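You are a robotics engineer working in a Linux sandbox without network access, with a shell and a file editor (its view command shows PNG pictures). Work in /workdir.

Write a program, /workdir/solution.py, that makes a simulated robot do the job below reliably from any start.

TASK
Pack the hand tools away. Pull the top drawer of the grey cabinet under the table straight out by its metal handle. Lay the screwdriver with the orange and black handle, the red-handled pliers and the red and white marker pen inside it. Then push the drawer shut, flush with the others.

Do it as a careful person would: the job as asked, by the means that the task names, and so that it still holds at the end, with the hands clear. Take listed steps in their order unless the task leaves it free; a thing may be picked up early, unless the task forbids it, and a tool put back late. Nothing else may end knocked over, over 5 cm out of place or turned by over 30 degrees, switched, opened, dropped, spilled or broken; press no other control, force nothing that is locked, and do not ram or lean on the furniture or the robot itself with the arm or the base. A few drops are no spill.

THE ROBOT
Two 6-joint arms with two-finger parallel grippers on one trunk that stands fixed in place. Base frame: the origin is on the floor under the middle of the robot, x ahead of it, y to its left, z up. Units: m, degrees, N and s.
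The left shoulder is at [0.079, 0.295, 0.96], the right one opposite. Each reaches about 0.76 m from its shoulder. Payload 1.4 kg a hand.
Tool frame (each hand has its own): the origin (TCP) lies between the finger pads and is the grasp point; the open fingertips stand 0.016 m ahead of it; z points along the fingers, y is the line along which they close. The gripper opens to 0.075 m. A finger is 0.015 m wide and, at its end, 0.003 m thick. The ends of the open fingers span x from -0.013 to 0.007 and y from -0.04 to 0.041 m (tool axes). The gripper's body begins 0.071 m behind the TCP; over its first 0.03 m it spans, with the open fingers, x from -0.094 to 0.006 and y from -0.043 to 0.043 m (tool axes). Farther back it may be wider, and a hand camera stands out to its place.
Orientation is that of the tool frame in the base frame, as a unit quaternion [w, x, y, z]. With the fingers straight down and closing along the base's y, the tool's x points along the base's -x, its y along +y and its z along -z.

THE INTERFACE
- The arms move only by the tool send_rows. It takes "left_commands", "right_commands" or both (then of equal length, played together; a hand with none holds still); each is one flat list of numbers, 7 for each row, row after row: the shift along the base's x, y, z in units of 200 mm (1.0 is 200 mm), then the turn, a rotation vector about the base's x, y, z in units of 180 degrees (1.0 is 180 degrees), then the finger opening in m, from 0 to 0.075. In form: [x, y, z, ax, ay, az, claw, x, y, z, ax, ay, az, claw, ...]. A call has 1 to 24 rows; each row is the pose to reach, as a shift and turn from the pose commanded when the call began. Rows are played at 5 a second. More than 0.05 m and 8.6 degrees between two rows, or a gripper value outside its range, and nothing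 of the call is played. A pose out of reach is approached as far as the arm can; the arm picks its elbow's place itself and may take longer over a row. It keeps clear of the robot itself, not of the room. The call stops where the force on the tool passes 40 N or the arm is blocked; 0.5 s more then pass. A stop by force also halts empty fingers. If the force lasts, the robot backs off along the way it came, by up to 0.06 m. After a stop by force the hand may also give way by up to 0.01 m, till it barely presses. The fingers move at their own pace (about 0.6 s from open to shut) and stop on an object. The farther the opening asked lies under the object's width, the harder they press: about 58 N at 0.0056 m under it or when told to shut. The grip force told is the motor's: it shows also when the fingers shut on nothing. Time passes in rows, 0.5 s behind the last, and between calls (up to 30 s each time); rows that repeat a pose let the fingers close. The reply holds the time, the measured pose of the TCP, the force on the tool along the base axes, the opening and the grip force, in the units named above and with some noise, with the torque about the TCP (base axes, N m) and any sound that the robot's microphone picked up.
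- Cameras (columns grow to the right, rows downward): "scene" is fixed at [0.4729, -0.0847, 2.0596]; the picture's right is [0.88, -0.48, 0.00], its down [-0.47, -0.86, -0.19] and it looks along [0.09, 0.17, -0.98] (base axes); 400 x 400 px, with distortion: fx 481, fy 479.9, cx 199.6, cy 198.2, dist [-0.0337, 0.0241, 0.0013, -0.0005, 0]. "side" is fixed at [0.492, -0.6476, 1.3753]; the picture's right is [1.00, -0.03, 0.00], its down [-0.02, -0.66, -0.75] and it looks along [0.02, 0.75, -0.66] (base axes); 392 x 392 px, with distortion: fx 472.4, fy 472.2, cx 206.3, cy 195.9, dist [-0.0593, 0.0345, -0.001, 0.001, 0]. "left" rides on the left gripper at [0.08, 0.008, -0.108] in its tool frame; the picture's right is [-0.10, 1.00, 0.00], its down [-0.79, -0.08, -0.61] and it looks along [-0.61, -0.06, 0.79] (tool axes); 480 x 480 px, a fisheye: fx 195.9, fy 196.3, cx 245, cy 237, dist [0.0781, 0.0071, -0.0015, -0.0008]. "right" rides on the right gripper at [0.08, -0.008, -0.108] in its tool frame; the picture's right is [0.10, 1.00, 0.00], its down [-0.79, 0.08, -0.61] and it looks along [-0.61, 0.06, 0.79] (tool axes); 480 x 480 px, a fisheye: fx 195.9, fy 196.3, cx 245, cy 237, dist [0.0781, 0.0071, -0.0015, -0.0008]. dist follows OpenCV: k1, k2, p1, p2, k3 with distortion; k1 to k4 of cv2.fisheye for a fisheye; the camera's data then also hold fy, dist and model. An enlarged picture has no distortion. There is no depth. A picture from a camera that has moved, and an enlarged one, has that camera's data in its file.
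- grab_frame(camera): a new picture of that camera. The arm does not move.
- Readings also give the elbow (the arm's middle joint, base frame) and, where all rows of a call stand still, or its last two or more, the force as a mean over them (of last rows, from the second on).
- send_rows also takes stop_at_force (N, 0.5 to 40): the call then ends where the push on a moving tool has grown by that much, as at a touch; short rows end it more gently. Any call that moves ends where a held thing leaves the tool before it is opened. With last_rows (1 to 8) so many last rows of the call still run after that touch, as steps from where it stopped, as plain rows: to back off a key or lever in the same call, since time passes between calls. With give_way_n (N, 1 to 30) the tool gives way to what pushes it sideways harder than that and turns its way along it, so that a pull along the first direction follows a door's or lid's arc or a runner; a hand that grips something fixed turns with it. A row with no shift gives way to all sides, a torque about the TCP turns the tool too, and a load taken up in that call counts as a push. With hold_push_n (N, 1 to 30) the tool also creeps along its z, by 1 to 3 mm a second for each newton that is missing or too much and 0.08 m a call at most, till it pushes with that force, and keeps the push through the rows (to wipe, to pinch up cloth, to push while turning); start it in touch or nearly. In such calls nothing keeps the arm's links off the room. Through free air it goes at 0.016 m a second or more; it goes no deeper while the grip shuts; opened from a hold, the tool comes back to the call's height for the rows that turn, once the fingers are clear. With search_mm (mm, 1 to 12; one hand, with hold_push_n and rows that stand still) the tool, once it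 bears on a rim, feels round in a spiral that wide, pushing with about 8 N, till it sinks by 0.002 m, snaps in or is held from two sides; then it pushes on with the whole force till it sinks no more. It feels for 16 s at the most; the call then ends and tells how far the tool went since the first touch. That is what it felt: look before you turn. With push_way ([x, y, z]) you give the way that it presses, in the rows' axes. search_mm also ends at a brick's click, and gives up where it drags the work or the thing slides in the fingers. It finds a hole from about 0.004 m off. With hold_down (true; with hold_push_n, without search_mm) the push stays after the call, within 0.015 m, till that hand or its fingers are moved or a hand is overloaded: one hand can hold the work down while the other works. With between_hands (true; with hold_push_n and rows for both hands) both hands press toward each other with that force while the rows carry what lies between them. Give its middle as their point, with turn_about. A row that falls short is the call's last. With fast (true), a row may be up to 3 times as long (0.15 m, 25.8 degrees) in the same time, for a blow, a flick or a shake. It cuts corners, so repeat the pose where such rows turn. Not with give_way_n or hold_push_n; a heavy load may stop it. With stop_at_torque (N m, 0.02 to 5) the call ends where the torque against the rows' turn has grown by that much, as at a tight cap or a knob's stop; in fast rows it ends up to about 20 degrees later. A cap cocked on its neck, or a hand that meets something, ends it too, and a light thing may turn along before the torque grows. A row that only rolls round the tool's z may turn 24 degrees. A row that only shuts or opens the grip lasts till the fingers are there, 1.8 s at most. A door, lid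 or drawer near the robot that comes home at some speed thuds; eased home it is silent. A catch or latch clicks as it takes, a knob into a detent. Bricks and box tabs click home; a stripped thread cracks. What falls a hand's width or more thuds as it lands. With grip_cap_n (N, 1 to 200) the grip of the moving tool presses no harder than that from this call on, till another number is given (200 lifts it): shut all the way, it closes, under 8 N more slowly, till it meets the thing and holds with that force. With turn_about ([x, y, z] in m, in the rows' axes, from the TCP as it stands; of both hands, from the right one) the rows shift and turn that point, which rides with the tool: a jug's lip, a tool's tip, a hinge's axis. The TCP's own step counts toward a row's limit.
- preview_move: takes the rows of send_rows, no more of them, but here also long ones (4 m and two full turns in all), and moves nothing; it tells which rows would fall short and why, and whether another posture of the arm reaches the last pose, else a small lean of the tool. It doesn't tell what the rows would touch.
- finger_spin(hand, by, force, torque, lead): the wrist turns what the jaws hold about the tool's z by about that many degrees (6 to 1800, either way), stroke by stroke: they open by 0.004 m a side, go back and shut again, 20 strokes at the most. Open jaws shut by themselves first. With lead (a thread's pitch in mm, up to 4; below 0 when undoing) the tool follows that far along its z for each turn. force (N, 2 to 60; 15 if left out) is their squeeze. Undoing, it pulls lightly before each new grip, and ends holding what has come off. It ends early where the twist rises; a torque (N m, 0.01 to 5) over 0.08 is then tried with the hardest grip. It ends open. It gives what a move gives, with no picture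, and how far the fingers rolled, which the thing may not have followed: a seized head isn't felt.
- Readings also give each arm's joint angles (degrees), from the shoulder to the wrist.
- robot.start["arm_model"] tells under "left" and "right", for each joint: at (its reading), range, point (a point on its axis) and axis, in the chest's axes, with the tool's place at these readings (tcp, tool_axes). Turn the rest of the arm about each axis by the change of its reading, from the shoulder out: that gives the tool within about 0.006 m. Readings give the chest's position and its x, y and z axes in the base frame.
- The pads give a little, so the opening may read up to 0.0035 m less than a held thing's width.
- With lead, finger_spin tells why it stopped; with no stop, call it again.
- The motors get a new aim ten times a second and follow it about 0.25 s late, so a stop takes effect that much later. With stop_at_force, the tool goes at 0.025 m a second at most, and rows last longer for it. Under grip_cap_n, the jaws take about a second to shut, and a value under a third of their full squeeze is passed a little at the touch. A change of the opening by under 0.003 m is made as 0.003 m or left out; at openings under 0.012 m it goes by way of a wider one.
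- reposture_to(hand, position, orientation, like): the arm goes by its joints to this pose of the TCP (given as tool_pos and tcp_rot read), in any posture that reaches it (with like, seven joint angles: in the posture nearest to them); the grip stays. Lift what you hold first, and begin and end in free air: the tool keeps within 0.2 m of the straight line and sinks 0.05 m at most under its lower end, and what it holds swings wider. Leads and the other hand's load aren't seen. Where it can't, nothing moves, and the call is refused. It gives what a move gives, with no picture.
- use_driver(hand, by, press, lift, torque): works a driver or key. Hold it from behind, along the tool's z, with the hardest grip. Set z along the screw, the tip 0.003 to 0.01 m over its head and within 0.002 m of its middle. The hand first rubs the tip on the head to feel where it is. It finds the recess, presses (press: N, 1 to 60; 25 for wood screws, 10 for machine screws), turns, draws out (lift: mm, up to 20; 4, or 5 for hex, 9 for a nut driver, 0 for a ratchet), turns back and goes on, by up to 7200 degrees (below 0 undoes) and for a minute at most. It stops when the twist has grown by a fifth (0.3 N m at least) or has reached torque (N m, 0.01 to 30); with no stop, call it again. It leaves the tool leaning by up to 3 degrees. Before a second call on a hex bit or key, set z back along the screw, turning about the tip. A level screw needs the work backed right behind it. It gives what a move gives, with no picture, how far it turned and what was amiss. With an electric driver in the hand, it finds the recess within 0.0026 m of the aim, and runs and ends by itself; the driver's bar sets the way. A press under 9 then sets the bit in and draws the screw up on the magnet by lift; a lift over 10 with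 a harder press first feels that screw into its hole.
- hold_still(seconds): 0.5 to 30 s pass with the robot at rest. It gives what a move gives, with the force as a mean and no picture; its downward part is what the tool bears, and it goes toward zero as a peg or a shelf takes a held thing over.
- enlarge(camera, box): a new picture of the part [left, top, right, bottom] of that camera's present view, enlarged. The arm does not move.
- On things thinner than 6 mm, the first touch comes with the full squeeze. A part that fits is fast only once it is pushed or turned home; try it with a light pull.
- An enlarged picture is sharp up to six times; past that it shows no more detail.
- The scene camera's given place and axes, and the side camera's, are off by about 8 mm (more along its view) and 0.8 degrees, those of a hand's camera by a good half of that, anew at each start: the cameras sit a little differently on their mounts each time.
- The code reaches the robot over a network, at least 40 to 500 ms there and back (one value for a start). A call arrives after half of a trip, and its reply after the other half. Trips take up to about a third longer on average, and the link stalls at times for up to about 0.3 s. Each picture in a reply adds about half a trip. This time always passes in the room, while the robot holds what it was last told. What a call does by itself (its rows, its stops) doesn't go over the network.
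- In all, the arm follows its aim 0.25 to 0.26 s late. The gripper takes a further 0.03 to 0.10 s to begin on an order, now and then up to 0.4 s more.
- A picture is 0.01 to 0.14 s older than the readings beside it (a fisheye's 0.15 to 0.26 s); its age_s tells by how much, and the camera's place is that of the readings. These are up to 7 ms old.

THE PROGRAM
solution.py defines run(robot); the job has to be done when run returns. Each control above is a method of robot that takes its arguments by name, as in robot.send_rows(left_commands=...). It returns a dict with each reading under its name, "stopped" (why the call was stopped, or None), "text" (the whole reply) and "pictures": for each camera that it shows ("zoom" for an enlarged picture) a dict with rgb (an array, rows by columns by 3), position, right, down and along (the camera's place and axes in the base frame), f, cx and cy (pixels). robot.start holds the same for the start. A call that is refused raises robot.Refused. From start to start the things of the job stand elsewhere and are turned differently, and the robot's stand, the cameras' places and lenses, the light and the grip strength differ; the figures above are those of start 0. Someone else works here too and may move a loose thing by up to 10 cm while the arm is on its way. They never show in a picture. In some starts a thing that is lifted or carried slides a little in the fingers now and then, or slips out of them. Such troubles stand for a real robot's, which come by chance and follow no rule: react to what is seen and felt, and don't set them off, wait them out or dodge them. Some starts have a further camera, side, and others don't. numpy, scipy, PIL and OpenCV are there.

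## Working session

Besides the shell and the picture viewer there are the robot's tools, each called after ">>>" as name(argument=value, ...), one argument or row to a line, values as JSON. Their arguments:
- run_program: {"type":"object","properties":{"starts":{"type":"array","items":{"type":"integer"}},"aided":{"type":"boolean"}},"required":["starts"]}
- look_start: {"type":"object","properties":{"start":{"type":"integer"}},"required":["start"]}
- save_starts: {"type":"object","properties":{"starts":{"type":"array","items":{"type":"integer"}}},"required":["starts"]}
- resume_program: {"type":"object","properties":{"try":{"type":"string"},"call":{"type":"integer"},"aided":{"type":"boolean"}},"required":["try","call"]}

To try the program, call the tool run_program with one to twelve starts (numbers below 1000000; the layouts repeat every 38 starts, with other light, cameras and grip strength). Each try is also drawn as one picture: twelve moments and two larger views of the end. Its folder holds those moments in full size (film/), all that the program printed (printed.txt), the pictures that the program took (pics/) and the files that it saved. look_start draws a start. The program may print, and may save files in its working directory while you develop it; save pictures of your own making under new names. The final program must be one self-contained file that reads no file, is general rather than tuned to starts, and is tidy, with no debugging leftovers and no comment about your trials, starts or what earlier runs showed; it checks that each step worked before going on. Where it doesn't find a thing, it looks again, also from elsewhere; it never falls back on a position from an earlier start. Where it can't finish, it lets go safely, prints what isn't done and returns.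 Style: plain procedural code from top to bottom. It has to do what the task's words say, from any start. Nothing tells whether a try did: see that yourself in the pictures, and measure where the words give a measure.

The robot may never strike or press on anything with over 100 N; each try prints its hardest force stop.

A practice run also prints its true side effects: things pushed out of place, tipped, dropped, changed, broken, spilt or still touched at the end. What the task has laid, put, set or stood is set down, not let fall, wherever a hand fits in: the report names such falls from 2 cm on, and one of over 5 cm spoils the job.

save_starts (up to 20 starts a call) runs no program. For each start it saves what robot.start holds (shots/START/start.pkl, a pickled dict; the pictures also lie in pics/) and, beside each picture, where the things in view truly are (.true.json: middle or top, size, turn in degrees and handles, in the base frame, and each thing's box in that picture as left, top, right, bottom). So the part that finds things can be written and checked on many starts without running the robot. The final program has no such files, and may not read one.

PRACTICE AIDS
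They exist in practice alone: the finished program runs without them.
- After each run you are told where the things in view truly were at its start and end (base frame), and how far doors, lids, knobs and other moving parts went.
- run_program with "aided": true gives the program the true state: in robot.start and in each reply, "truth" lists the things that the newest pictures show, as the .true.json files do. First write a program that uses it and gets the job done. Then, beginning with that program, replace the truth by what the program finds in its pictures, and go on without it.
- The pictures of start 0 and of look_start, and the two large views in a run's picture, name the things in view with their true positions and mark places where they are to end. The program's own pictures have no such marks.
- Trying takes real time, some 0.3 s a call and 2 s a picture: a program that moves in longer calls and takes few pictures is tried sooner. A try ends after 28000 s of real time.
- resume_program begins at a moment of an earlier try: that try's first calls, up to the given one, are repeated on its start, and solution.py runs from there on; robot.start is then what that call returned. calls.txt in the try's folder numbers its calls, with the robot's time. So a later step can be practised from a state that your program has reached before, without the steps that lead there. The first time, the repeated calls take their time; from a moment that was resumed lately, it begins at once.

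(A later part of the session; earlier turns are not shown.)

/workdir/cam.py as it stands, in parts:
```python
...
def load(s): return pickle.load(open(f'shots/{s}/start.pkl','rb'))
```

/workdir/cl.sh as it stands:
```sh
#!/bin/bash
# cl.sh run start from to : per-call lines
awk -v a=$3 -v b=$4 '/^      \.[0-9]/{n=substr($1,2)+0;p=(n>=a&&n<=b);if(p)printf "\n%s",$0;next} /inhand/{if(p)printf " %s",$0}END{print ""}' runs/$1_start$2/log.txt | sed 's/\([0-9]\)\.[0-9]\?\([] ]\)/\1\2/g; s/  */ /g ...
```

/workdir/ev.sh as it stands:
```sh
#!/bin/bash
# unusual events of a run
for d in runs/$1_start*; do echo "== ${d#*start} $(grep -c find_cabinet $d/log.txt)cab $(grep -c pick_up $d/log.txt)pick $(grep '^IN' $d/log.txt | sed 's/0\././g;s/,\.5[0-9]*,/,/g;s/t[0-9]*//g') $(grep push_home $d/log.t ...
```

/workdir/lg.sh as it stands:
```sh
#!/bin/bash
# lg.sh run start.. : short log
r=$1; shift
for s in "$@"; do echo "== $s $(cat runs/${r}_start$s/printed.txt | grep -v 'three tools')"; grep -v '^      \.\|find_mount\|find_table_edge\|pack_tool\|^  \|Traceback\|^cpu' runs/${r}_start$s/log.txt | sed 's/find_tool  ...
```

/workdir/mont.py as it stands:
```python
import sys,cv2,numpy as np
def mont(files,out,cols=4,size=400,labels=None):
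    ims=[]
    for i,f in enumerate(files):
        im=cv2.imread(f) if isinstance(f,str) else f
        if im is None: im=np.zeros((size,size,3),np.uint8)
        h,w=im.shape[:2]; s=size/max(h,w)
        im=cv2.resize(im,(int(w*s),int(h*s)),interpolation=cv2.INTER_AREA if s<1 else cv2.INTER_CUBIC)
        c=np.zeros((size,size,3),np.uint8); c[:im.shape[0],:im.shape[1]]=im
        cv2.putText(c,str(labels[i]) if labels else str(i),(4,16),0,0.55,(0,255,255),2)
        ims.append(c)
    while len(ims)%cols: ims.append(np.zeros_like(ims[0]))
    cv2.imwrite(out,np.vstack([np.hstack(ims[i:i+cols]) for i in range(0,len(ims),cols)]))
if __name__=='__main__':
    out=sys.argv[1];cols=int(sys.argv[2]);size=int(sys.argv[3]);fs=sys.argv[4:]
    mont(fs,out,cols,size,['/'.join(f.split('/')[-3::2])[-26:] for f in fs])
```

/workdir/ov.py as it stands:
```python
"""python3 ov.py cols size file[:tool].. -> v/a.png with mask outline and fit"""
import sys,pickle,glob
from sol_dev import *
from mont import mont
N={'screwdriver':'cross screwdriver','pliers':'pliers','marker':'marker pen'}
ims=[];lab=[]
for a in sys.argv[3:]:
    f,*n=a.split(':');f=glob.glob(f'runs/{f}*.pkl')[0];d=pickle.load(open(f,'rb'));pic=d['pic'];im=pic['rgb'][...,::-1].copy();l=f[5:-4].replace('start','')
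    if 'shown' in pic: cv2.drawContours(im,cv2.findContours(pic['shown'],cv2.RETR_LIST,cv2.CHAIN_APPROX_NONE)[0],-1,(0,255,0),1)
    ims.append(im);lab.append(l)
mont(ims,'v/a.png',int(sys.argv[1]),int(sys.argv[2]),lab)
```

>>> run_program(
  starts=[51,54,58,59,62,65,66,70,72,74,43,69],
  aided=true,
)

```text
start 51: the program ran to its end; ended at 408 s after 182 calls; force stops 0; side effects: none; picture: runs/017_start51/film.png
truly, at the start (base frame, m): top drawer middle [0.585, 0.133, 0.537], slid to 0.0 (shut 0.0, open 0.315); cross screwdriver middle [0.361, 0.369, 0.775], turned 125.0 degrees; pliers middle [0.59, 0.523, 0.768], turned -47.0 degrees; marker pen middle [0.598, 0.098, 0.769], turned 177.0 degrees; parts brush middle [0.559, 0.403, 0.768], turned -37.0 degrees
truly, at the end (base frame, m): top drawer middle [0.585, 0.133, 0.537], slid to -0.0 (shut 0.0, open 0.315); cross screwdriver middle [0.609, 0.22, 0.531], turned 70.0 degrees; pliers middle [0.626, 0.137, 0.524], turned -155.0 degrees; marker pen middle [0.641, 0.234, 0.523], turned -110.0 degrees; parts box latch middle [0.209, 0.774, 0.782], turned to 13.0 degrees (shut 0.0, open 110.0); parts box lid middle [0.235, 0.798, 0.786], turned to 6.8 degrees (shut 0.0, open 172.0); brush holder middle [0.277, 0.766, 0.769], turned -45.0 degrees; slot car chassis middle [0.248, 0.793, 0.771], turned -45.0 degrees; parts box middle [0.235, 0.797, 0.77], turned -45.0 degrees; split tyre middle [0.382, 0.615, 0.767], turned -45.0 degrees; scorched armature middle [0.401, 0.588, 0.768], turned -53.0 degrees; parts tray middle [0.421, 0.605, 0.767], turned -45.0 degrees; motor armature middle [0.43, 0.625, 0.768], turned -25.0 degrees; rear wheelset middle [0.454, 0.589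, 0.769], turned -70.0 degrees; throttle plunger middle [0.037, 0.984, 0.81], slid to -0.0 (shut 0.0, open 0.013)
truly, parts that move: top drawer slides from 0 (shut) to 315 (open) mm: 0 at the start, 0 to 292.9 on the way, -0 at the end; parts box latch turns from 0 (shut) to 110 (open) degrees: 13 at the start, 13 to 13 on the way, 13 at the end; parts box lid turns from 0 (shut) to 172 (open) degrees: 6.8 at the start, 6.8 to 6.8 on the way, 6.8 at the end; second drawer slides from 0 (shut) to 315 (open) mm: 0 at the start, 0 to 0 on the way, 0 at the end; third drawer slides from 0 (shut) to 315 (open) mm: 0 at the start, 0 to 0 on the way, 0 at the end; armature tester button slides from 0 (shut) to 3 (open) mm: -0 at the start, -0 to -0 on the way, -0 at the end; gauss meter button slides from 0 (shut) to 3 (open) mm: -0 at the start, -0 to -0 on the way, -0 at the end; cleaner start button slides from 0 (shut) to 3 (open) mm: -0 at the start, -0 to -0 on the way, -0 at the end
The three tools are in the drawer, and it is shut.

start 54: the program ran to its end; ended at 377 s after 175 calls; force stops 0; side effects: none; picture: runs/017_start54/film.png
truly, at the start (base frame, m): top drawer middle [0.585, 0.062, 0.537], slid to 0.0 (shut 0.0, open 0.315); cross screwdriver middle [0.333, 0.245, 0.775], turned -55.0 degrees; pliers middle [0.655, 0.395, 0.768], turned -94.0 degrees; marker pen middle [0.529, 0.158, 0.769], turned -17.0 degrees; parts brush middle [0.559, 0.332, 0.768], turned -37.0 degrees; scorched armature middle [0.401, 0.517, 0.768], turned -53.0 degrees; rear wheelset middle [0.454, 0.519, 0.769], turned -70.0 degrees; parts tray middle [0.421, 0.534, 0.767], turned -45.0 degrees; split tyre middle [0.382, 0.544, 0.767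], turned -45.0 degrees; motor armature middle [0.43, 0.555, 0.768], turned -25.0 degrees; sponge middle [0.7, 0.219, 0.776]; chipped motor magnet middle [0.402, 0.578, 0.768], turned -45.0 degrees; armature tester button middle [0.595, 0.553, 0.787], slid to -0.0 (shut 0.0, open 0.003)
truly, at the end (base frame, m): top drawer middle [0.585, 0.062, 0.537], slid to -0.0 (shut 0.0, open 0.315); cross screwdriver middle [0.621, 0.136, 0.531], turned 31.0 degrees; pliers middle [0.676, 0.086, 0.523], turned -132.0 degrees; marker pen middle [0.602, 0.074, 0.524], turned -121.0 degrees; parts box lid middle [0.235, 0.727, 0.786], turned to 6.8 degrees (shut 0.0, open 172.0); parts box middle [0.235, 0.726, 0.77], turned -45.0 degrees; parts tray middle [0.421, 0.534, 0.767], turned -45.0 degrees; speed controller middle [0.042, 0.919, 0.779], turned -45.0 degrees; rear wheelset middle [0.454, 0.519, 0.769], turned -70.0 degrees; gauss meter button middle [0.494, 0.654, 0.787], slid to -0.0 (shut 0.0, open 0.003)
truly, parts that move: top drawer slides from 0 (shut) to 315 (open) mm: 0 at the start, 0 to 300.9 on the way, -0 at the end; armature tester button slides from 0 (shut) to 3 (open) mm: -0 at the start, -0 to -0 on the way, -0 at the end; parts box lid turns from 0 (shut) to 172 (open) degrees: 6.8 at the start, 6.8 to 6.8 on the way, 6.8 at the end; gauss meter button slides from 0 (shut) to 3 (open) mm: -0 at the start, -0 to -0 on the way, -0 at the end; second drawer slides from 0 (shut) to 315 (open) mm: 0 at the start, 0 to 0 on the way, 0 at the end; third drawer slides from 0 (shut) to 315 (open) mm: 0 at the start, 0 to 0 on the way, 0 at the end; fourth drawer slides from 0 (shut) to 315 (open) mm: 0 at the start, 0 to 0 on the way, 0 at the end; bench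 scale tare button slides from 0 (shut) to 2 (open) mm: -0 at the start, -0 to -0 on the way, -0 at the end
The three tools are in the drawer, and it is shut.

start 58: the program ran to its end; ended at 459 s after 207 calls; force stops 0; side effects: brush was pushed out of place; picture: runs/017_start58/film.png
truly, at the start (base frame, m): top drawer middle [0.585, 0.133, 0.537], slid to 0.0 (shut 0.0, open 0.315); cross screwdriver middle [0.41, 0.212, 0.775], turned -73.0 degrees; pliers middle [0.645, 0.482, 0.768], turned -48.0 degrees; marker pen middle [0.672, 0.174, 0.769], turned 134.0 degrees; parts brush middle [0.558, 0.403, 0.768], turned -37.0 degrees; scorched armature middle [0.401, 0.588, 0.768], turned -53.0 degrees; rear wheelset middle [0.454, 0.59, 0.769], turned -70.0 degrees; split tyre middle [0.382, 0.615, 0.767], turned -45.0 degrees; parts tray middle [0.42, 0.605, 0.767], turned -45.0 degrees; sponge middle [0.7, 0.29, 0.776]; motor armature middle [0.429, 0.626, 0.768], turned -25.0 degrees; cleaning rag middle [0.611, 0.156, 0.623], its own corners [[0.452, 0.148, 0.623], [0.613, 0.001, 0.624], [0.762, 0.162, 0.623], [0.601, 0.309, 0.624]], 100% lying open
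truly, at the end (base frame, m): top drawer middle [0.585, 0.133, 0.537], slid to -0.0 (shut 0.0, open 0.315); cross screwdriver middle [0.59, 0.219, 0.531], turned 42.0 degrees; pliers middle [0.625, 0.143, 0.524], turned -139.0 degrees; marker pen middle [0.622, 0.207, 0.523], turned -136.0 degrees; parts box latch middle [0.208, 0.774, 0.782], turned to 13.0 degrees (shut 0.0, open 110.0); parts box lid middle [0.235, 0.798, 0.786], turned to 6.8 degrees (shut 0.0, open 172.0); parts box middle [0.235, 0.797, 0.77], turned -45.0 degrees; slot car chassis middle [0.248, 0.793, 0.771], turned -45.0 degrees; brush holder middle [0.277, 0.766, 0.769], turned -45.0 degrees; body clip middle [0.284, 0.78, 0.769], turned -45.0 degrees; parts tray middle [0.42, 0.605, 0.767], turned -45.0 degrees; rear wheelset middle [0.454, 0.59, 0.769], turned -70.0 degrees; throttle plunger middle [0.036, 0.984, 0.81], slid to -0.0 (shut 0.0, open 0.013); speed controller middle [0.042, 0.99, 0.779], turned -45.0 degrees; controller lead middle [0.115, 1.007, 0.765]
truly, parts that move: top drawer slides from 0 (shut) to 315 (open) mm: 0 at the start, 0 to 282.6 on the way, -0 at the end; parts box latch turns from 0 (shut) to 110 (open) degrees: 13 at the start, 13 to 13 on the way, 13 at the end; parts box lid turns from 0 (shut) to 172 (open) degrees: 6.8 at the start, 6.8 to 6.8 on the way, 6.8 at the end; second drawer slides from 0 (shut) to 315 (open) mm: 0 at the start, 0 to 0 on the way, 0 at the end; third drawer slides from 0 (shut) to 315 (open) mm: 0 at the start, 0 to 0 on the way, 0 at the end; fourth drawer slides from 0 (shut) to 315 (open) mm: 0 at the start, 0 to 0 on the way, 0 at the end; armature tester button slides from 0 (shut) to 3 (open) mm: -0 at the start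, -0 to -0 on the way, -0 at the end; bench scale tare button slides from 0 (shut) to 2 (open) mm: -0 at the start, -0 to -0 on the way, -0 at the end
The three tools are in the drawer, and it is shut.

start 59: the program ran to its end; ended at 441 s after 219 calls; force stops 0; side effects: none; picture: runs/017_start59/film.png
truly, at the start (base frame, m): top drawer middle [0.585, 0.133, 0.537], slid to 0.0 (shut 0.0, open 0.315); cross screwdriver middle [0.392, 0.301, 0.775], turned -171.0 degrees; pliers middle [0.648, 0.446, 0.768], turned 109.0 degrees; marker pen middle [0.547, 0.108, 0.769], turned -53.0 degrees; parts brush middle [0.558, 0.403, 0.768], turned -37.0 degrees; sponge middle [0.7, 0.29, 0.776]; scorched armature middle [0.401, 0.588, 0.768], turned -53.0 degrees; rear wheelset middle [0.454, 0.59, 0.769], turned -70.0 degrees; cleaning rag middle [0.611, 0.156, 0.623], its own corners [[0.452, 0.148, 0.623], [0.613, 0.001, 0.624], [0.762, 0.162, 0.623], [0.601, 0.309, 0.624]], 100% lying open; parts tray middle [0.42, 0.605, 0.767], turned -45.0 degrees; split tyre middle [0.382, 0.615, 0.767], turned -45.0 degrees; motor armature middle [0.429, 0.626, 0.768], turned -25.0 degrees; chipped motor magnet middle [0.401, 0.649, 0.768], turned -45.0 degrees
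truly, at the end (base frame, m): top drawer middle [0.585, 0.133, 0.537], slid to 0.0004 (shut 0.0, open 0.315); cross screwdriver middle [0.613, 0.228, 0.531], turned 40.0 degrees; pliers middle [0.655, 0.138, 0.523], turned 53.0 degrees; marker pen middle [0.638, 0.212, 0.525], turned 48.0 degrees; parts tray middle [0.42, 0.605, 0.767], turned -45.0 degrees; motor armature middle [0.429, 0.626, 0.768], turned -25.0 degrees; rear wheelset middle [0.454, 0.59, 0.769], turned -70.0 degrees
truly, parts that move: top drawer slides from 0 (shut) to 315 (open) mm: 0 at the start, 0 to 306.7 on the way, 0.4 at the end; gauss meter button slides from 0 (shut) to 3 (open) mm: -0 at the start, -0 to -0 on the way, -0 at the end; second drawer slides from 0 (shut) to 315 (open) mm: 0 at the start, 0 to 0 on the way, 0 at the end; third drawer slides from 0 (shut) to 315 (open) mm: 0 at the start, 0 to 0 on the way, 0 at the end; fourth drawer slides from 0 (shut) to 315 (open) mm: 0 at the start, 0 to 0 on the way, 0 at the end; fifth drawer slides from 0 (shut) to 315 (open) mm: 0 at the start, 0 to 0 on the way, 0 at the end; armature tester button slides from 0 (shut) to 3 (open) mm: -0 at the start, -0 to -0 on the way, -0 at the end; cleaner start button slides from 0 (shut) to 3 (open) mm: -0 at the start, -0 to -0 on the way, -0 at the end
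The three tools are in the drawer, and it is shut.

start 62: the program ran to its end; ended at 341 s after 171 calls; force stops 0; side effects: none; picture: runs/017_start62/film.png
truly, at the start (base frame, m): top drawer middle [0.585, 0.133, 0.537], slid to 0.0 (shut 0.0, open 0.315); cross screwdriver middle [0.338, 0.311, 0.775], turned 135.0 degrees; pliers middle [0.718, 0.476, 0.768], turned -47.0 degrees; marker pen middle [0.672, 0.112, 0.769], turned 46.0 degrees; parts brush middle [0.559, 0.403, 0.768], turned -37.0 degrees; scorched armature middle [0.401, 0.588, 0.768], turned -53.0 degrees
truly, at the end (base frame, m): top drawer middle [0.585, 0.133, 0.537], slid to 0.0 (shut 0.0, open 0.315); cross screwdriver middle [0.608, 0.213, 0.531], turned 69.0 degrees; pliers middle [0.646, 0.111, 0.523], turned -124.0 degrees; marker pen middle [0.649, 0.23, 0.524], turned 63.0 degrees; parts tray middle [0.421, 0.605, 0.767], turned -45.0 degrees; rear wheelset middle [0.454, 0.589, 0.769], turned -70.0 degrees
truly, parts that move: top drawer slides from 0 (shut) to 315 (open) mm: 0 at the start, 0 to 295.9 on the way, 0 at the end; parts box lid turns from 0 (shut) to 172 (open) degrees: 6.8 at the start, 6.8 to 6.8 on the way, 6.8 at the end; second drawer slides from 0 (shut) to 315 (open) mm: 0 at the start, 0 to 0 on the way, 0 at the end; third drawer slides from 0 (shut) to 315 (open) mm: 0 at the start, 0 to 0 on the way, 0 at the end; armature tester button slides from 0 (shut) to 3 (open) mm: -0 at the start, -0 to -0 on the way, -0 at the end; fourth drawer slides from 0 (shut) to 315 (open) mm: 0 at the start, 0 to 0 on the way, 0 at the end; magnet charger switch turns from 8 (shut) to -8 (open) degrees: 8 at the start, 8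 to 8 on the way, 8 at the end; cleaner start button slides from 0 (shut) to 3 (open) mm: -0 at the start, -0 to -0 on the way, -0 at the end
The three tools are in the drawer, and it is shut.

start 65: the program ran to its end; ended at 380 s after 174 calls; force stops 0; side effects: none; picture: runs/017_start65/film.png
truly, at the start (base frame, m): top drawer middle [0.621, 0.168, 0.537], slid to 0.0 (shut 0.0, open 0.315); cross screwdriver middle [0.34, 0.33, 0.775], turned 30.0 degrees; pliers middle [0.624, 0.519, 0.768], turned 131.0 degrees; marker pen middle [0.699, 0.094, 0.769], turned 131.0 degrees; parts brush middle [0.594, 0.439, 0.768], turned -37.0 degrees
truly, at the end (base frame, m): top drawer middle [0.621, 0.168, 0.537], slid to -0.0 (shut 0.0, open 0.315); cross screwdriver middle [0.639, 0.245, 0.531], turned 39.0 degrees; pliers middle [0.678, 0.149, 0.524], turned 50.0 degrees; marker pen middle [0.709, 0.238, 0.523], turned -151.0 degrees; parts box latch middle [0.244, 0.81, 0.782], turned to 13.0 degrees (shut 0.0, open 110.0); parts box lid middle [0.27, 0.834, 0.786], turned to 6.8 degrees (shut 0.0, open 172.0); parts box middle [0.27, 0.832, 0.77], turned -45.0 degrees; scorched armature middle [0.436, 0.623, 0.768], turned -53.0 degrees; parts tray middle [0.456, 0.64, 0.767], turned -45.0 degrees; motor armature middle [0.465, 0.661, 0.768], turned -25.0 degrees; rear wheelset middle [0.489, 0.625, 0.769], turned -70.0 degrees
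truly, parts that move: top drawer slides from 0 (shut) to 315 (open) mm: 0 at the start, 0 to 296.6 on the way, -0 at the end; parts box latch turns from 0 (shut) to 110 (open) degrees: 13 at the start, 13 to 13 on the way, 13 at the end; parts box lid turns from 0 (shut) to 172 (open) degrees: 6.8 at the start, 6.8 to 6.8 on the way, 6.8 at the end; second drawer slides from 0 (shut) to 315 (open) mm: 0 at the start, 0 to 0 on the way, 0 at the end; third drawer slides from 0 (shut) to 315 (open) mm: 0 at the start, 0 to 0 on the way, 0 at the end; fourth drawer slides from 0 (shut) to 315 (open) mm: 0 at the start, 0 to 0 on the way, 0 at the end; throttle plunger slides from 0 (shut) to 13 (open) mm: -0 at the start, -0 to -0 on the way, -0 at the end; armature tester button slides from 0 (shut) to 3 (open) mm: -0 at the start, -0 to -0 on the way, -0 at the end
The three tools are in the drawer, and it is shut.

start 66: the program ran to its end; ended at 373 s after 190 calls; force stops 0; side effects: none; picture: runs/017_start66/film.png
truly, at the start (base frame, m): top drawer middle [0.585, 0.062, 0.537], slid to 0.0 (shut 0.0, open 0.315); cross screwdriver middle [0.298, 0.214, 0.775], turned -75.0 degrees; pliers middle [0.682, 0.398, 0.768], turned 117.0 degrees; marker pen middle [0.554, 0.093, 0.769], turned -42.0 degrees; parts brush middle [0.559, 0.332, 0.768], turned -37.0 degrees; sponge middle [0.7, 0.219, 0.776]; scorched armature middle [0.401, 0.517, 0.768], turned -53.0 degrees; rear wheelset middle [0.454, 0.519, 0.769], turned -70.0 degrees; parts tray middle [0.421, 0.534, 0.767], turned -45.0 degrees; split tyre middle [0.382, 0.544, 0.767], turned -45.0 degrees; cleaning rag middle [0.611, 0.085, 0.623], its own corners [[0.452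, 0.077, 0.623], [0.613, -0.07, 0.624], [0.762, 0.091, 0.623], [0.601, 0.238, 0.624]], 100% lying open; motor armature middle [0.43, 0.555, 0.768], turned -25.0 degrees; chipped motor magnet middle [0.402, 0.578, 0.768], turned -45.0 degrees
truly, at the end (base frame, m): top drawer middle [0.585, 0.062, 0.537], slid to -0.0 (shut 0.0, open 0.315); cross screwdriver middle [0.627, 0.137, 0.528], turned 29.0 degrees; pliers middle [0.664, 0.049, 0.524], turned 46.0 degrees; marker pen middle [0.675, 0.143, 0.524], turned 26.0 degrees; parts box lid middle [0.235, 0.727, 0.786], turned to 6.8 degrees (shut 0.0, open 172.0); parts tray middle [0.421, 0.534, 0.767], turned -45.0 degrees; throttle plunger middle [0.037, 0.914, 0.81], slid to -0.0 (shut 0.0, open 0.013); rear wheelset middle [0.454, 0.519, 0.769], turned -70.0 degrees; speed controller middle [0.042, 0.919, 0.779], turned -45.0 degrees; gauss meter button middle [0.494, 0.654, 0.787], slid to -0.0 (shut 0.0, open 0.003); gauss meter middle [0.509, 0.693, 0.772], turned -45.0 degrees
truly, parts that move: top drawer slides from 0 (shut) to 315 (open) mm: 0 at the start, 0 to 292.3 on the way, -0 at the end; parts box lid turns from 0 (shut) to 172 (open) degrees: 6.8 at the start, 6.8 to 6.8 on the way, 6.8 at the end; throttle plunger slides from 0 (shut) to 13 (open) mm: -0 at the start, -0 to -0 on the way, -0 at the end; gauss meter button slides from 0 (shut) to 3 (open) mm: -0 at the start, -0 to -0 on the way, -0 at the end; second drawer slides from 0 (shut) to 315 (open) mm: 0 at the start, 0 to 0 on the way, 0 at the end; third drawer slides from 0 (shut) to 315 (open) mm: 0 at the start, 0 to 0 on the way, 0 at the end; fourth drawer slides from 0 (shut) to 315 (open) mm: 0 at the start, 0 to 0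 on the way, 0 at the end; armature tester button slides from 0 (shut) to 3 (open) mm: -0 at the start, -0 to -0 on the way, -0 at the end
The three tools are in the drawer, and it is shut.

start 70: the program ran to its end; ended at 350 s after 174 calls; force stops 0; side effects: none; picture: runs/017_start70/film.png
truly, at the start (base frame, m): top drawer middle [0.585, 0.133, 0.537], slid to 0.0 (shut 0.0, open 0.315); cross screwdriver middle [0.444, 0.344, 0.775], turned 127.0 degrees; pliers middle [0.617, 0.537, 0.768], turned 51.0 degrees; marker pen middle [0.716, 0.122, 0.769], turned 1.0 degrees; parts brush middle [0.559, 0.403, 0.768], turned -37.0 degrees; sponge middle [0.7, 0.29, 0.776]; scorched armature middle [0.401, 0.588, 0.768], turned -53.0 degrees
truly, at the end (base frame, m): top drawer middle [0.585, 0.133, 0.537], slid to -0.0 (shut 0.0, open 0.315); cross screwdriver middle [0.607, 0.217, 0.531], turned 46.0 degrees; pliers middle [0.679, 0.169, 0.523], turned 52.0 degrees; marker pen middle [0.636, 0.213, 0.526], turned 47.0 degrees; parts box latch middle [0.209, 0.774, 0.782], turned to 13.0 degrees (shut 0.0, open 110.0); parts box lid middle [0.235, 0.798, 0.786], turned to 6.8 degrees (shut 0.0, open 172.0); slot car chassis middle [0.248, 0.793, 0.771], turned -45.0 degrees; parts box middle [0.235, 0.797, 0.77], turned -45.0 degrees; parts tray middle [0.421, 0.605, 0.767], turned -45.0 degrees; motor armature middle [0.43, 0.625, 0.768], turned -25.0 degrees; rear wheelset middle [0.454, 0.589, 0.769], turned -70.0 degrees; gauss meter button middle [0.494, 0.725, 0.787], slid to -0.0 (shut 0.0, open 0.003)
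truly, parts that move: top drawer slides from 0 (shut) to 315 (open) mm: 0 at the start, 0 to 300.8 on the way, -0 at the end; parts box latch turns from 0 (shut) to 110 (open) degrees: 13 at the start, 13 to 13 on the way, 13 at the end; parts box lid turns from 0 (shut) to 172 (open) degrees: 6.8 at the start, 6.8 to 6.8 on the way, 6.8 at the end; gauss meter button slides from 0 (shut) to 3 (open) mm: -0 at the start, -0 to -0 on the way, -0 at the end; second drawer slides from 0 (shut) to 315 (open) mm: 0 at the start, 0 to 0 on the way, 0 at the end; third drawer slides from 0 (shut) to 315 (open) mm: 0 at the start, 0 to 0 on the way, 0 at the end; fourth drawer slides from 0 (shut) to 315 (open) mm: 0 at the start, 0 to 0 on the way, 0 at the end; armature tester button slides from 0 (shut) to 3 (open) mm: -0 at the start, -0 to -0 on the way, -0 at the end
The three tools are in the drawer, and it is shut.

start 72: the program ran to its end; ended at 410 s after 171 calls; force stops 0; side effects: none; picture: runs/017_start72/film.png
truly, at the start (base frame, m): top drawer middle [0.585, 0.133, 0.537], slid to 0.0 (shut 0.0, open 0.315); cross screwdriver middle [0.347, 0.313, 0.775], turned 101.0 degrees; pliers middle [0.629, 0.459, 0.768], turned 113.0 degrees; marker pen middle [0.544, 0.217, 0.769], turned -107.0 degrees; parts brush middle [0.558, 0.403, 0.768], turned -37.0 degrees; sponge middle [0.7, 0.29, 0.776]; scorched armature middle [0.401, 0.588, 0.768], turned -53.0 degrees; rear wheelset middle [0.454, 0.59, 0.769], turned -70.0 degrees; parts tray middle [0.42, 0.605, 0.767], turned -45.0 degrees
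truly, at the end (base frame, m): top drawer middle [0.585, 0.133, 0.537], slid to -0.0 (shut 0.0, open 0.315); cross screwdriver middle [0.609, 0.212, 0.531], turned 49.0 degrees; pliers middle [0.667, 0.145, 0.523], turned 51.0 degrees; marker pen middle [0.632, 0.203, 0.523], turned -131.0 degrees; split tyre middle [0.382, 0.615, 0.767], turned -45.0 degrees; scorched armature middle [0.401, 0.588, 0.768], turned -53.0 degrees; parts tray middle [0.42, 0.605, 0.767], turned -45.0 degrees; motor armature middle [0.429, 0.626, 0.768], turned -25.0 degrees; rear wheelset middle [0.454, 0.59, 0.769], turned -70.0 degrees; throttle plunger middle [0.036, 0.984, 0.81], slid to -0.0 (shut 0.0, open 0.013); speed controller middle [0.042, 0.99, 0.779], turned -45.0 degrees
truly, parts that move: top drawer slides from 0 (shut) to 315 (open) mm: 0 at the start, 0 to 284.9 on the way, -0 at the end; throttle plunger slides from 0 (shut) to 13 (open) mm: -0 at the start, -0 to -0 on the way, -0 at the end; gauss meter button slides from 0 (shut) to 3 (open) mm: -0 at the start, -0 to -0 on the way, -0 at the end; second drawer slides from 0 (shut) to 315 (open) mm: 0 at the start, 0 to 0 on the way, 0 at the end; third drawer slides from 0 (shut) to 315 (open) mm: 0 at the start, 0 to 0 on the way, 0 at the end; fourth drawer slides from 0 (shut) to 315 (open) mm: 0 at the start, 0 to 0 on the way, 0 at the end; fifth drawer slides from 0 (shut) to 315 (open) mm: 0 at the start, 0 to 0 on the way, 0 at the end; armature tester button slides from 0 (shut) to 3 (open) mm: -0 at the start, -0 to -0 on the way, -0 at the end
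The three tools are in the drawer, and it is shut.

start 74: the program ran to its end; ended at 421 s after 205 calls; force stops 0; side effects: none; picture: runs/017_start74/film.png
truly, at the start (base frame, m): top drawer middle [0.585, 0.204, 0.537], slid to 0.0 (shut 0.0, open 0.315); cross screwdriver middle [0.381, 0.487, 0.775], turned 161.0 degrees; pliers middle [0.612, 0.613, 0.768], turned -138.0 degrees; marker pen middle [0.612, 0.109, 0.769], turned -103.0 degrees; parts brush middle [0.558, 0.474, 0.768], turned -37.0 degrees; scorched armature middle [0.401, 0.658, 0.768], turned -53.0 degrees
truly, at the end (base frame, m): top drawer middle [0.585, 0.204, 0.537], slid to -0.0 (shut 0.0, open 0.315); cross screwdriver middle [0.607, 0.289, 0.531], turned 43.0 degrees; pliers middle [0.66, 0.253, 0.523], turned -137.0 degrees; marker pen middle [0.568, 0.186, 0.525], turned 163.0 degrees; parts box latch middle [0.208, 0.845, 0.782], turned to 13.0 degrees (shut 0.0, open 110.0); parts box lid middle [0.235, 0.869, 0.786], turned to 6.8 degrees (shut 0.0, open 172.0); parts box middle [0.235, 0.867, 0.77], turned -45.0 degrees; parts tray middle [0.42, 0.675, 0.767], turned -45.0 degrees; rear wheelset middle [0.454, 0.66, 0.769], turned -70.0 degrees
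truly, parts that move: top drawer slides from 0 (shut) to 315 (open) mm: 0 at the start, 0 to 300.4 on the way, -0 at the end; parts box latch turns from 0 (shut) to 110 (open) degrees: 13 at the start, 13 to 13 on the way, 13 at the end; parts box lid turns from 0 (shut) to 172 (open) degrees: 6.8 at the start, 6.8 to 6.8 on the way, 6.8 at the end; second drawer slides from 0 (shut) to 315 (open) mm: 0 at the start, 0 to 0 on the way, 0 at the end; third drawer slides from 0 (shut) to 315 (open) mm: 0 at the start, 0 to 0 on the way, 0 at the end; fourth drawer slides from 0 (shut) to 315 (open) mm: 0 at the start, 0 to 0 on the way, 0 at the end; armature tester button slides from 0 (shut) to 3 (open) mm: -0 at the start, -0 to -0 on the way, -0 at the end; gauss meter button slides from 0 (shut) to 3 (open) mm: -0 at the start, -0 to -0 on the way, -0 at the end
The three tools are in the drawer, and it is shut.

start 43: the program ran to its end; ended at 313 s after 157 calls; force stops 0; side effects: none; picture: runs/017_start43/film.png
truly, at the start (base frame, m): top drawer middle [0.585, 0.133, 0.537], slid to 0.0 (shut 0.0, open 0.315); cross screwdriver middle [0.251, 0.301, 0.775], turned 162.0 degrees; pliers middle [0.582, 0.513, 0.768], turned -49.0 degrees; marker pen middle [0.67, 0.07, 0.769], turned 136.0 degrees; parts brush middle [0.559, 0.403, 0.768], turned -37.0 degrees; scorched armature middle [0.401, 0.588, 0.768], turned -53.0 degrees; sponge middle [0.7, 0.29, 0.776]; rear wheelset middle [0.454, 0.589, 0.769], turned -70.0 degrees; parts tray middle [0.421, 0.605, 0.767], turned -45.0 degrees; split tyre middle [0.382, 0.615, 0.767], turned -45.0 degrees; cleaning rag middle [0.611, 0.156, 0.623], its own corners [[0.452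, 0.147, 0.623], [0.613, 0.0, 0.624], [0.762, 0.162, 0.623], [0.601, 0.309, 0.624]], 100% lying open; motor armature middle [0.43, 0.625, 0.768], turned -25.0 degrees
truly, at the end (base frame, m): top drawer middle [0.585, 0.133, 0.537], slid to -0.0 (shut 0.0, open 0.315); cross screwdriver middle [0.249, 0.299, 0.775], turned 161.0 degrees; pliers middle [0.625, 0.128, 0.524], turned -125.0 degrees; marker pen middle [0.627, 0.229, 0.523], turned -150.0 degrees; parts box latch middle [0.209, 0.774, 0.782], turned to 13.0 degrees (shut 0.0, open 110.0); parts box lid middle [0.235, 0.798, 0.786], turned to 6.8 degrees (shut 0.0, open 172.0); brush holder middle [0.277, 0.766, 0.769], turned -45.0 degrees; slot car chassis middle [0.248, 0.793, 0.771], turned -45.0 degrees; parts box middle [0.235, 0.797, 0.77], turned -45.0 degrees; body clip middle [0.284, 0.78, 0.769], turned -45.0 degrees; parts tray middle [0.421, 0.605, 0.767], turned -45.0 degrees; rear wheelset middle [0.454, 0.589, 0.769], turned -70.0 degrees; gauss meter button middle [0.494, 0.725, 0.787], slid to -0.0 (shut 0.0, open 0.003)
truly, parts that move: top drawer slides from 0 (shut) to 315 (open) mm: 0 at the start, 0 to 291.1 on the way, -0 at the end; parts box latch turns from 0 (shut) to 110 (open) degrees: 13 at the start, 13 to 13 on the way, 13 at the end; parts box lid turns from 0 (shut) to 172 (open) degrees: 6.8 at the start, 6.8 to 6.8 on the way, 6.8 at the end; second drawer slides from 0 (shut) to 315 (open) mm: 0 at the start, 0 to 0 on the way, 0 at the end; third drawer slides from 0 (shut) to 315 (open) mm: 0 at the start, 0 to 0 on the way, 0 at the end; fourth drawer slides from 0 (shut) to 315 (open) mm: 0 at the start, 0 to 0 on the way, 0 at the end; armature tester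 button slides from 0 (shut) to 3 (open) mm: -0 at the start, -0 to -0 on the way, -0 at the end; gauss meter button slides from 0 (shut) to 3 (open) mm: -0 at the start, -0 to -0 on the way, -0 at the end
Trouble: the left arm has no clear way.
Not done: the screwdriver is not in the drawer.

start 69: the program ran to its end; ended at 370 s after 182 calls; force stops 0; side effects: none; picture: runs/017_start69/film.png
truly, at the start (base frame, m): top drawer middle [0.585, 0.133, 0.537], slid to 0.0 (shut 0.0, open 0.315); cross screwdriver middle [0.233, 0.357, 0.775], turned 96.0 degrees; pliers middle [0.642, 0.507, 0.768], turned 54.0 degrees; marker pen middle [0.566, 0.199, 0.769], turned 163.0 degrees; parts brush middle [0.559, 0.403, 0.768], turned -37.0 degrees; scorched armature middle [0.401, 0.588, 0.768], turned -53.0 degrees; rear wheelset middle [0.454, 0.589, 0.769], turned -70.0 degrees; parts tray middle [0.421, 0.605, 0.767], turned -45.0 degrees; sponge middle [0.7, 0.29, 0.776]; split tyre middle [0.382, 0.615, 0.767], turned -45.0 degrees; motor armature middle [0.43, 0.625, 0.768], turned -25.0 degrees; chipped motor magnet middle [0.402, 0.649, 0.768], turned -45.0 degrees; armature tester button middle [0.595, 0.624, 0.787], slid to -0.0 (shut 0.0, open 0.003)
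truly, at the end (base frame, m): top drawer middle [0.585, 0.133, 0.537], slid to -0.0 (shut 0.0, open 0.315); cross screwdriver middle [0.612, 0.221, 0.531], turned 37.0 degrees; pliers middle [0.687, 0.145, 0.523], turned 34.0 degrees; marker pen middle [0.657, 0.203, 0.523], turned -154.0 degrees; parts box latch middle [0.209, 0.774, 0.782], turned to 13.0 degrees (shut 0.0, open 110.0); parts box lid middle [0.235, 0.798, 0.786], turned to 6.8 degrees (shut 0.0, open 172.0); motor end bell middle [0.202, 0.812, 0.773], turned -42.0 degrees; brush holder middle [0.277, 0.766, 0.769], turned -45.0 degrees; slot car chassis middle [0.248, 0.793, 0.771], turned -45.0 degrees; parts box middle [0.235, 0.797, 0.77], turned -45.0 degrees; slot car chassis middle [0.256, 0.799, 0.771], turned -45.0 degrees; body clip middle [0.284, 0.78, 0.769], turned -45.0 degrees; slot car chassis middle [0.263, 0.806, 0.771], turned -45.0 degrees; parts tray middle [0.421, 0.605, 0.767], turned -45.0 degrees; rear wheelset middle [0.454, 0.589, 0.769], turned -70.0 degrees; throttle plunger middle [0.037, 0.984, 0.81], slid to -0.0 (shut 0.0, open 0.013)
truly, parts that move: top drawer slides from 0 (shut) to 315 (open) mm: 0 at the start, 0 to 293.1 on the way, -0 at the end; armature tester button slides from 0 (shut) to 3 (open) mm: -0 at the start, -0 to -0 on the way, -0 at the end; parts box latch turns from 0 (shut) to 110 (open) degrees: 13 at the start, 13 to 13 on the way, 13 at the end; parts box lid turns from 0 (shut) to 172 (open) degrees: 6.8 at the start, 6.8 to 6.8 on the way, 6.8 at the end; second drawer slides from 0 (shut) to 315 (open) mm: 0 at the start, 0 to 0 on the way, 0 at the end; third drawer slides from 0 (shut) to 315 (open) mm: 0 at the start, 0 to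 0 on the way, 0 at the end; fourth drawer slides from 0 (shut) to 315 (open) mm: 0 at the start, 0 to 0 on the way, 0 at the end; gauss meter button slides from 0 (shut) to 3 (open) mm: -0 at the start, -0 to -0 on the way, -0 at the end
The three tools are in the drawer, and it is shut.
```

```bash
cd /workdir; ./ev.sh 017; ./lg.sh 017 58; ./lg.sh 017 43 | head -12
```

```text
== 43 2cab 3pick IN <-.037,-.356,.775,-64> <.109,.031,10> <.036,-.039,-15> <.168,.002,96> .291 True (-0.029 0.067 0.562)
== 51 2cab 3pick IN <.056,-.045,-155> <.103,.025,-20> <.024,-.033,25> <.170,-.022,96> .2927 True (-0.020 0.071 0.553)
 ## moved 109 hex key [-16. 21. .] -2.0
 ## moved 124 marker pen [-6. 64. .] -12.0
== 54 2cab 3pick IN <.066,-.027,166> <.063,.047,3> <.122,.004,14> <.181,.006,97> .3009 True (-0.029 0.066 0.560)
== 58 2cab 4pick IN <.060,-.057,177> <.090,.021,-4> <.047,-.027,-1> <.162,.002,100> .2825 True (-0.021 0.090 0.555)
 ## moved 78 pliers [-78. 3. .] -14.0
 96 pick_up False 
== 59 2cab 5pick IN <.062,-.048,175> <.095,.045,-172> <.055,-.020,-177> <.185,.000,100> .3062 True (-0.019 0.062 0.577)
 !! 43 run/pack_tool/lay_down/carry/follow stopped in row 6 (left hand): the held thing left the tool; the comman
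 43 lay_down False TRUE<-.146,-.258,.775,-31>t22
 ## moved 102 pliers [35. 46. .] 38.0
 117 pick_up False 
 ## moved 201 marker pen [-17. 16. .] 1.0
== 62 2cab 3pick IN <.066,-.042,-156> <.110,.058,11> <.024,-.024,-162> <.175,-.001,100> .2959 True (-0.021 0.071 0.562)
== 65 2cab 3pick IN <.072,-.041,174> <.112,.054,-175> <.027,.014,-16> <.176,.004,99> .2965 True (-0.023 0.062 0.566)
== 66 2cab 4pick IN <.052,-.023,164> <.089,.065,-179> <.014,.007,161> <.170,-.003,97> .2923 True (-0.018 0.044 0.568)
 !! 44 run/pack_tool/lay_down/carry/follow stopped in row 13 (left hand): the held thing left the tool; the comma
 44 lay_down False TRUE<-.148,-.220,.772,81>t101
 ## moved 169 marker pen [-14. 24. -2.] -7.0
== 69 2cab 3pick IN <.054,-.045,172> <.054,.063,169> <.035,.001,-19> <.172,-.001,100> .293 True (-0.028 0.035 0.571)
 ## moved 27 cross screwdriver [ 56. -23. 1.] -3.0
 ## moved 28 cross screwdriver [ 24. -15. -1.] -7.0
== 70 2cab 3pick IN <.068,-.045,-179> <.052,.040,-173> <.051,-.021,-178> <.180,-.000,100> .3007 True (-0.034 0.060 0.569)
== 72 2cab 3pick IN <.054,-.039,-176> <.062,.049,-174> <.044,-.017,4> <.163,-.001,100> .2849 True (-0.027 0.075 0.560)
== 74 3cab 4pick IN <.066,-.045,178> <.054,.018,-2> <.167,-.000,-62> <.180,-.000,99> .3 True (-0.022 0.055 0.577)
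 !! 97 run/pack_tool/lay_down/carry/follow stopped in row 8 (left hand): the held thing left the tool; the comman
 97 lay_down False TRUE<-.449,-.265,.768,-4>t1
== 58 

7 cab ( .797) <-.008,-.002,-.013,-1>
10 cab ( .728) <-.012,.001,-.009,-1>
20 open_drawer None .296 true .2826
22 scr .66 s <-.016,-.002,-.015,-1> [L 0 0 5 0 .4 <.080,-.040,180>] 
26 scr .84 l <-.012,-.007,-.015,-1> [L 0 0 5 0 .4 <.080,-.040,180>] 
29 scr .84 l <-.018,-.005,-.015,-0> fd -.001 pick True 
48 find_drawer -.011 fd .002 
61 lay True TRUE<.060,-.043,.531,170>t0
67 scr .68 rD <-.004,-.011,-.015,2>
70 pli .76 sp-.03 s <-.017,.014,-.008,0> [L 0 2 15 20 2.6 <.120,.040,15>] 
73 pli .85 sp-.01 l <-.005,-.003,-.008,-1> [L 0 2 15 20 2.4 <.120,.040,15>] 
76 pli .81 sp-.03 l <-.007,-.001,-.008,-1>
## moved 78 pliers [-78. 3. .] -14.0
## moved 79 pliers [-8. 1. .] -3.0 fd .012 
## moved 96 pliers [-8. -2. .] -7.0 pick False 
99 pli .64 sp.13 s <-.014,.016,-.008,-5> [L 180 3 0 20 2.1 <.100,.030,-0>] 
102 pli .77 sp.12 l <.013,.007,-.008,-6> [L 180 3 0 20 2.0 <.100,.040,-0>] 
105 pli .72 sp.11 l <.015,.008,-.008,-6> fd -.000 pick True 
124 find_drawer -.006 fd .004 
135 lay True TRUE<.090,.019,.524,-4>t1
141 pli .70 sp.08 rD <-.008,.020,-.008,-2>
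144 mar .80 s <.011,-.004,-.009,-1> [L 180 4 5 35 1.3 <.060,-.010,-0>] 
148 mar .86 l <.012,.005,-.009,-1> [L 180 4 5 35 1.2 <.060,-.010,-0>] 
151 mar .78 l <.019,.001,-.009,-0> fd -.003 pick True 
173 find_drawer -.002 fd -.003 
## moved 187 cross screwdriver [-7. 8. .] 4.0
188 lay True TRUE<.047,-.027,.523,-1>t54
194 mar .74 rD <-.002,.008,-.007,2>
IN <.060,-.057,.531,177>t0 <.090,.021,.524,-4>t1 <.047,-.027,.523,-1>t54 <.162,.002,.518,100>t0 .2825
!! 202 run/shut_drawer/push_home/nudge/reach {'heard': 'click'}
204 push_home True (-.021 .090 .555)
205 shut_drawer True 
== 43 Trouble: the left arm has no clear way.
Not done: the screwdriver is not in the drawer.

7 cab ( .759) <-.003,.005,-.002,-1>
10 cab ( .810) <-.002,.002,-.000,-1>
19 open_drawer None .296 true .2911
21 scr .55 s <-.041,.000,-.015,-1> [L 180 0 -5 10 .4 <.080,-.040,180>] 
24 scr .75 l <-.009,-.005,-.015,-3> [L 180 0 -5 10 .4 <.080,-.040,180>] 
27 scr .79 l <-.003,-.006,-.015,-3> fd .002 pick True fd .002 
52 pli .75 sp-.05 s <.026,.030,-.008,-0> [L 0 2 10 20 2.2 <.120,.040,15>] 
55 pli .84 sp.01 l <.000,.020,-.008,-2> [L 0 2 10 20 1.9 <.120,.040,15>] 
58 pli .87 sp.01 l <-.005,.016,-.008,-1> fd .006 pick True 
```

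```bash
cd /workdir; ./cl.sh 017 58 74 97; grep -n '## moved' runs/017_start58/log.txt; python3 - <<'E'
import pickle,glob
for f in sorted(glob.glob('runs/017_start58/p*.pkl')):
    d=pickle.load(open(f,'rb'));t=d['truth']['parts brush'];print(f[-14:],t['centre'],t.get('yaw'),t.get('size'))
E
python3 ov.py 4 400 017_start58/p070 017_start58/p076 017_start58/p099 017_start58/p144
```

```text
 .74 l3 [601 477 835] lag [0 2 9] rot [0 -0 0] F [-5 -1 1] gap 0.075 0 [-18 58 53 47 78 -66]
 .77 l6 [601 475 831] lag [-0 1 5] rot [0 -0 0] F [0 0 0] gap 0.04 0 [-18 58 54 46 78 -66]
 .78 l3 [608 479 806] lag [-2 -2 3] rot [-0 0 0] F [-9 -4 0] gap 0.04 0 [-18 63 49 47 78 -67]
 .79 l1 [610 481 802] lag [-1 -2 4] rot [-0 0 0] F [-13 -5 0] gap 0.04 0 [-18 64 48 47 77 -67]
 .80 l1 [610 483 796] lag [-2 -2 2] rot [-0 0 0] F [-8 -3 1] gap 0.04 0 [-18 65 48 46 77 -67]
 .81 l1 [612 484 791] lag [-1 -2 3] rot [-0 0 0] F [-8 -2 1] gap 0.04 0 [-18 66 47 46 77 -67]
 .82 l1 [613 485 791] lag [-1 -2 7] rot [0 0 0] F [-9 -3 0] gap 0.04 0 [-18 66 47 46 77 -67]
 .83 l1 [613 485 790] lag [-1 -2 12] rot [-0 0 0] F [-4 -1 2] gap 0.04 0 [-18 66 47 46 77 -67]
 .84 l1 [613 485 790] lag [-1 -2 15] rot [-0 0 0] F [-5 -2 3] gap 0.04 1 [-18 66 47 46 77 -67]
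 .85 l1 [613 485 790] lag [-1 -2 18] rot [-0 0 0] F [-4 -1 6] gap 0.04 0 [-18 66 47 45 77 -67]
 .86 l1 [619 484 784] lag [4 -3 13] rot [-0 -1 -0] F [-6 -1 3] gap 0.0331 0 [-18 67 47 44 76 -68]
 .87 l1 [621 485 782] lag [5 -2 14] rot [-0 -1 -0] F [-3 -2 2] gap 0.0331 0 [-18 68 47 43 76 -68]
 .88 l1 [621 485 780] lag [6 -2 15] rot [-0 -1 -0] F [-9 -3 3] gap 0.0331 0 [-18 68 47 42 76 -68]
 .89 l1 [623 485 778] lag [8 -2 16] rot [-0 -1 -0] F [-5 -1 3] gap 0.0331 0 [-18 68 47 42 76 -68]
 .90 l1 [623 485 777] lag [8 -2 18] rot [-0 -2 -0] F [-2 -1 3] gap 0.0331 0 [-18 68 47 42 76 -68]
 .91 l1 [624 485 777] lag [8 -2 21] rot [-0 -2 -0] F [-4 -2 4] gap 0.0331 0 [-18 68 47 42 76 -68]
 .92 l1 [623 485 776] lag [8 -2 21] rot [-0 -2 -0] F [-2 -0 5] gap 0.026 0 [-18 68 48 41 76 -68]
 .93 l1 [623 485 775] lag [8 -2 21] rot [-0 -2 -0] F [-1 -0 4] gap 0.0191 0 [-18 68 48 41 76 -68]
 .94 l6 [622 484 771] lag [6 -3 17] rot [-0 -1 -0] F [0 0 4] gap 0 41 [-18 68 47 42 76 -68] ih [-60 -68 15] -16 1
 .95 l6 [635 494 778] lag [19 6 24] rot [1 -5 -0] F [-0 -0 3] gap 0.0398 0 [-18 69 47 38 77 -68]
 .96 l7 [602 477 818] lag [0 0 -8] rot [-0 0 -0] F [5 2 -3] gap 0.04 0 [-18 60 52 46 77 -67]
 .97 l24 [129 604 965] lag [1 3 -2] rot [0 0 -0] F [1 5 1] gap 0.04 0 [-77 18 87 74 89 -3]
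101:## moved 78 pliers [-78.   3.   0.] -14.0
103:## moved 79 pliers [-8.  1.  0.] -3.0
123:## moved 96 pliers [-8. -2.  0.] -7.0
254:## moved 187 cross screwdriver [-7.  8.  0.] 4.0
p003_scene.pkl [0.558, 0.403, 0.768] -37.0 [0.19, 0.015, 0.017]
p007_right.pkl [0.558, 0.403, 0.768] -37.0 [0.19, 0.015, 0.017]
p010_right.pkl [0.558, 0.403, 0.768] -37.0 [0.19, 0.015, 0.017]
p022_scene.pkl [0.558, 0.403, 0.768] -37.0 [0.19, 0.015, 0.017]
/p026_left.pkl [0.558, 0.403, 0.768] -37.0 [0.19, 0.015, 0.017]
/p029_left.pkl [0.558, 0.403, 0.768] -37.0 [0.19, 0.015, 0.017]
/p048_left.pkl [0.558, 0.403, 0.768] -37.0 [0.19, 0.015, 0.017]
p067_right.pkl [0.558, 0.403, 0.768] -37.0 [0.19, 0.015, 0.017]
p070_scene.pkl [0.558, 0.403, 0.768] -37.0 [0.19, 0.015, 0.017]
/p073_left.pkl [0.558, 0.403, 0.768] -37.0 [0.19, 0.015, 0.017]
/p076_left.pkl [0.558, 0.403, 0.768] -37.0 [0.19, 0.015, 0.017]
p099_scene.pkl [0.558, 0.403, 0.768] -37.0 [0.19, 0.015, 0.017]
/p102_left.pkl [0.558, 0.403, 0.768] -37.0 [0.19, 0.015, 0.017]
/p105_left.pkl [0.558, 0.403, 0.768] -37.0 [0.19, 0.015, 0.017]
/p124_left.pkl [0.425, 0.325, 0.768] -81.0 [0.19, 0.015, 0.017]
p141_right.pkl [0.425, 0.325, 0.768] -81.0 [0.19, 0.015, 0.017]
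p144_scene.pkl [0.425, 0.325, 0.768] -81.0 [0.19, 0.015, 0.017]
/p148_left.pkl [0.425, 0.325, 0.768] -81.0 [0.19, 0.015, 0.017]
/p151_left.pkl [0.425, 0.325, 0.768] -81.0 [0.19, 0.015, 0.017]
/p173_left.pkl [0.425, 0.325, 0.768] -81.0 [0.19, 0.015, 0.017]
p194_right.pkl [0.425, 0.325, 0.768] -81.0 [0.19, 0.015, 0.017]
```

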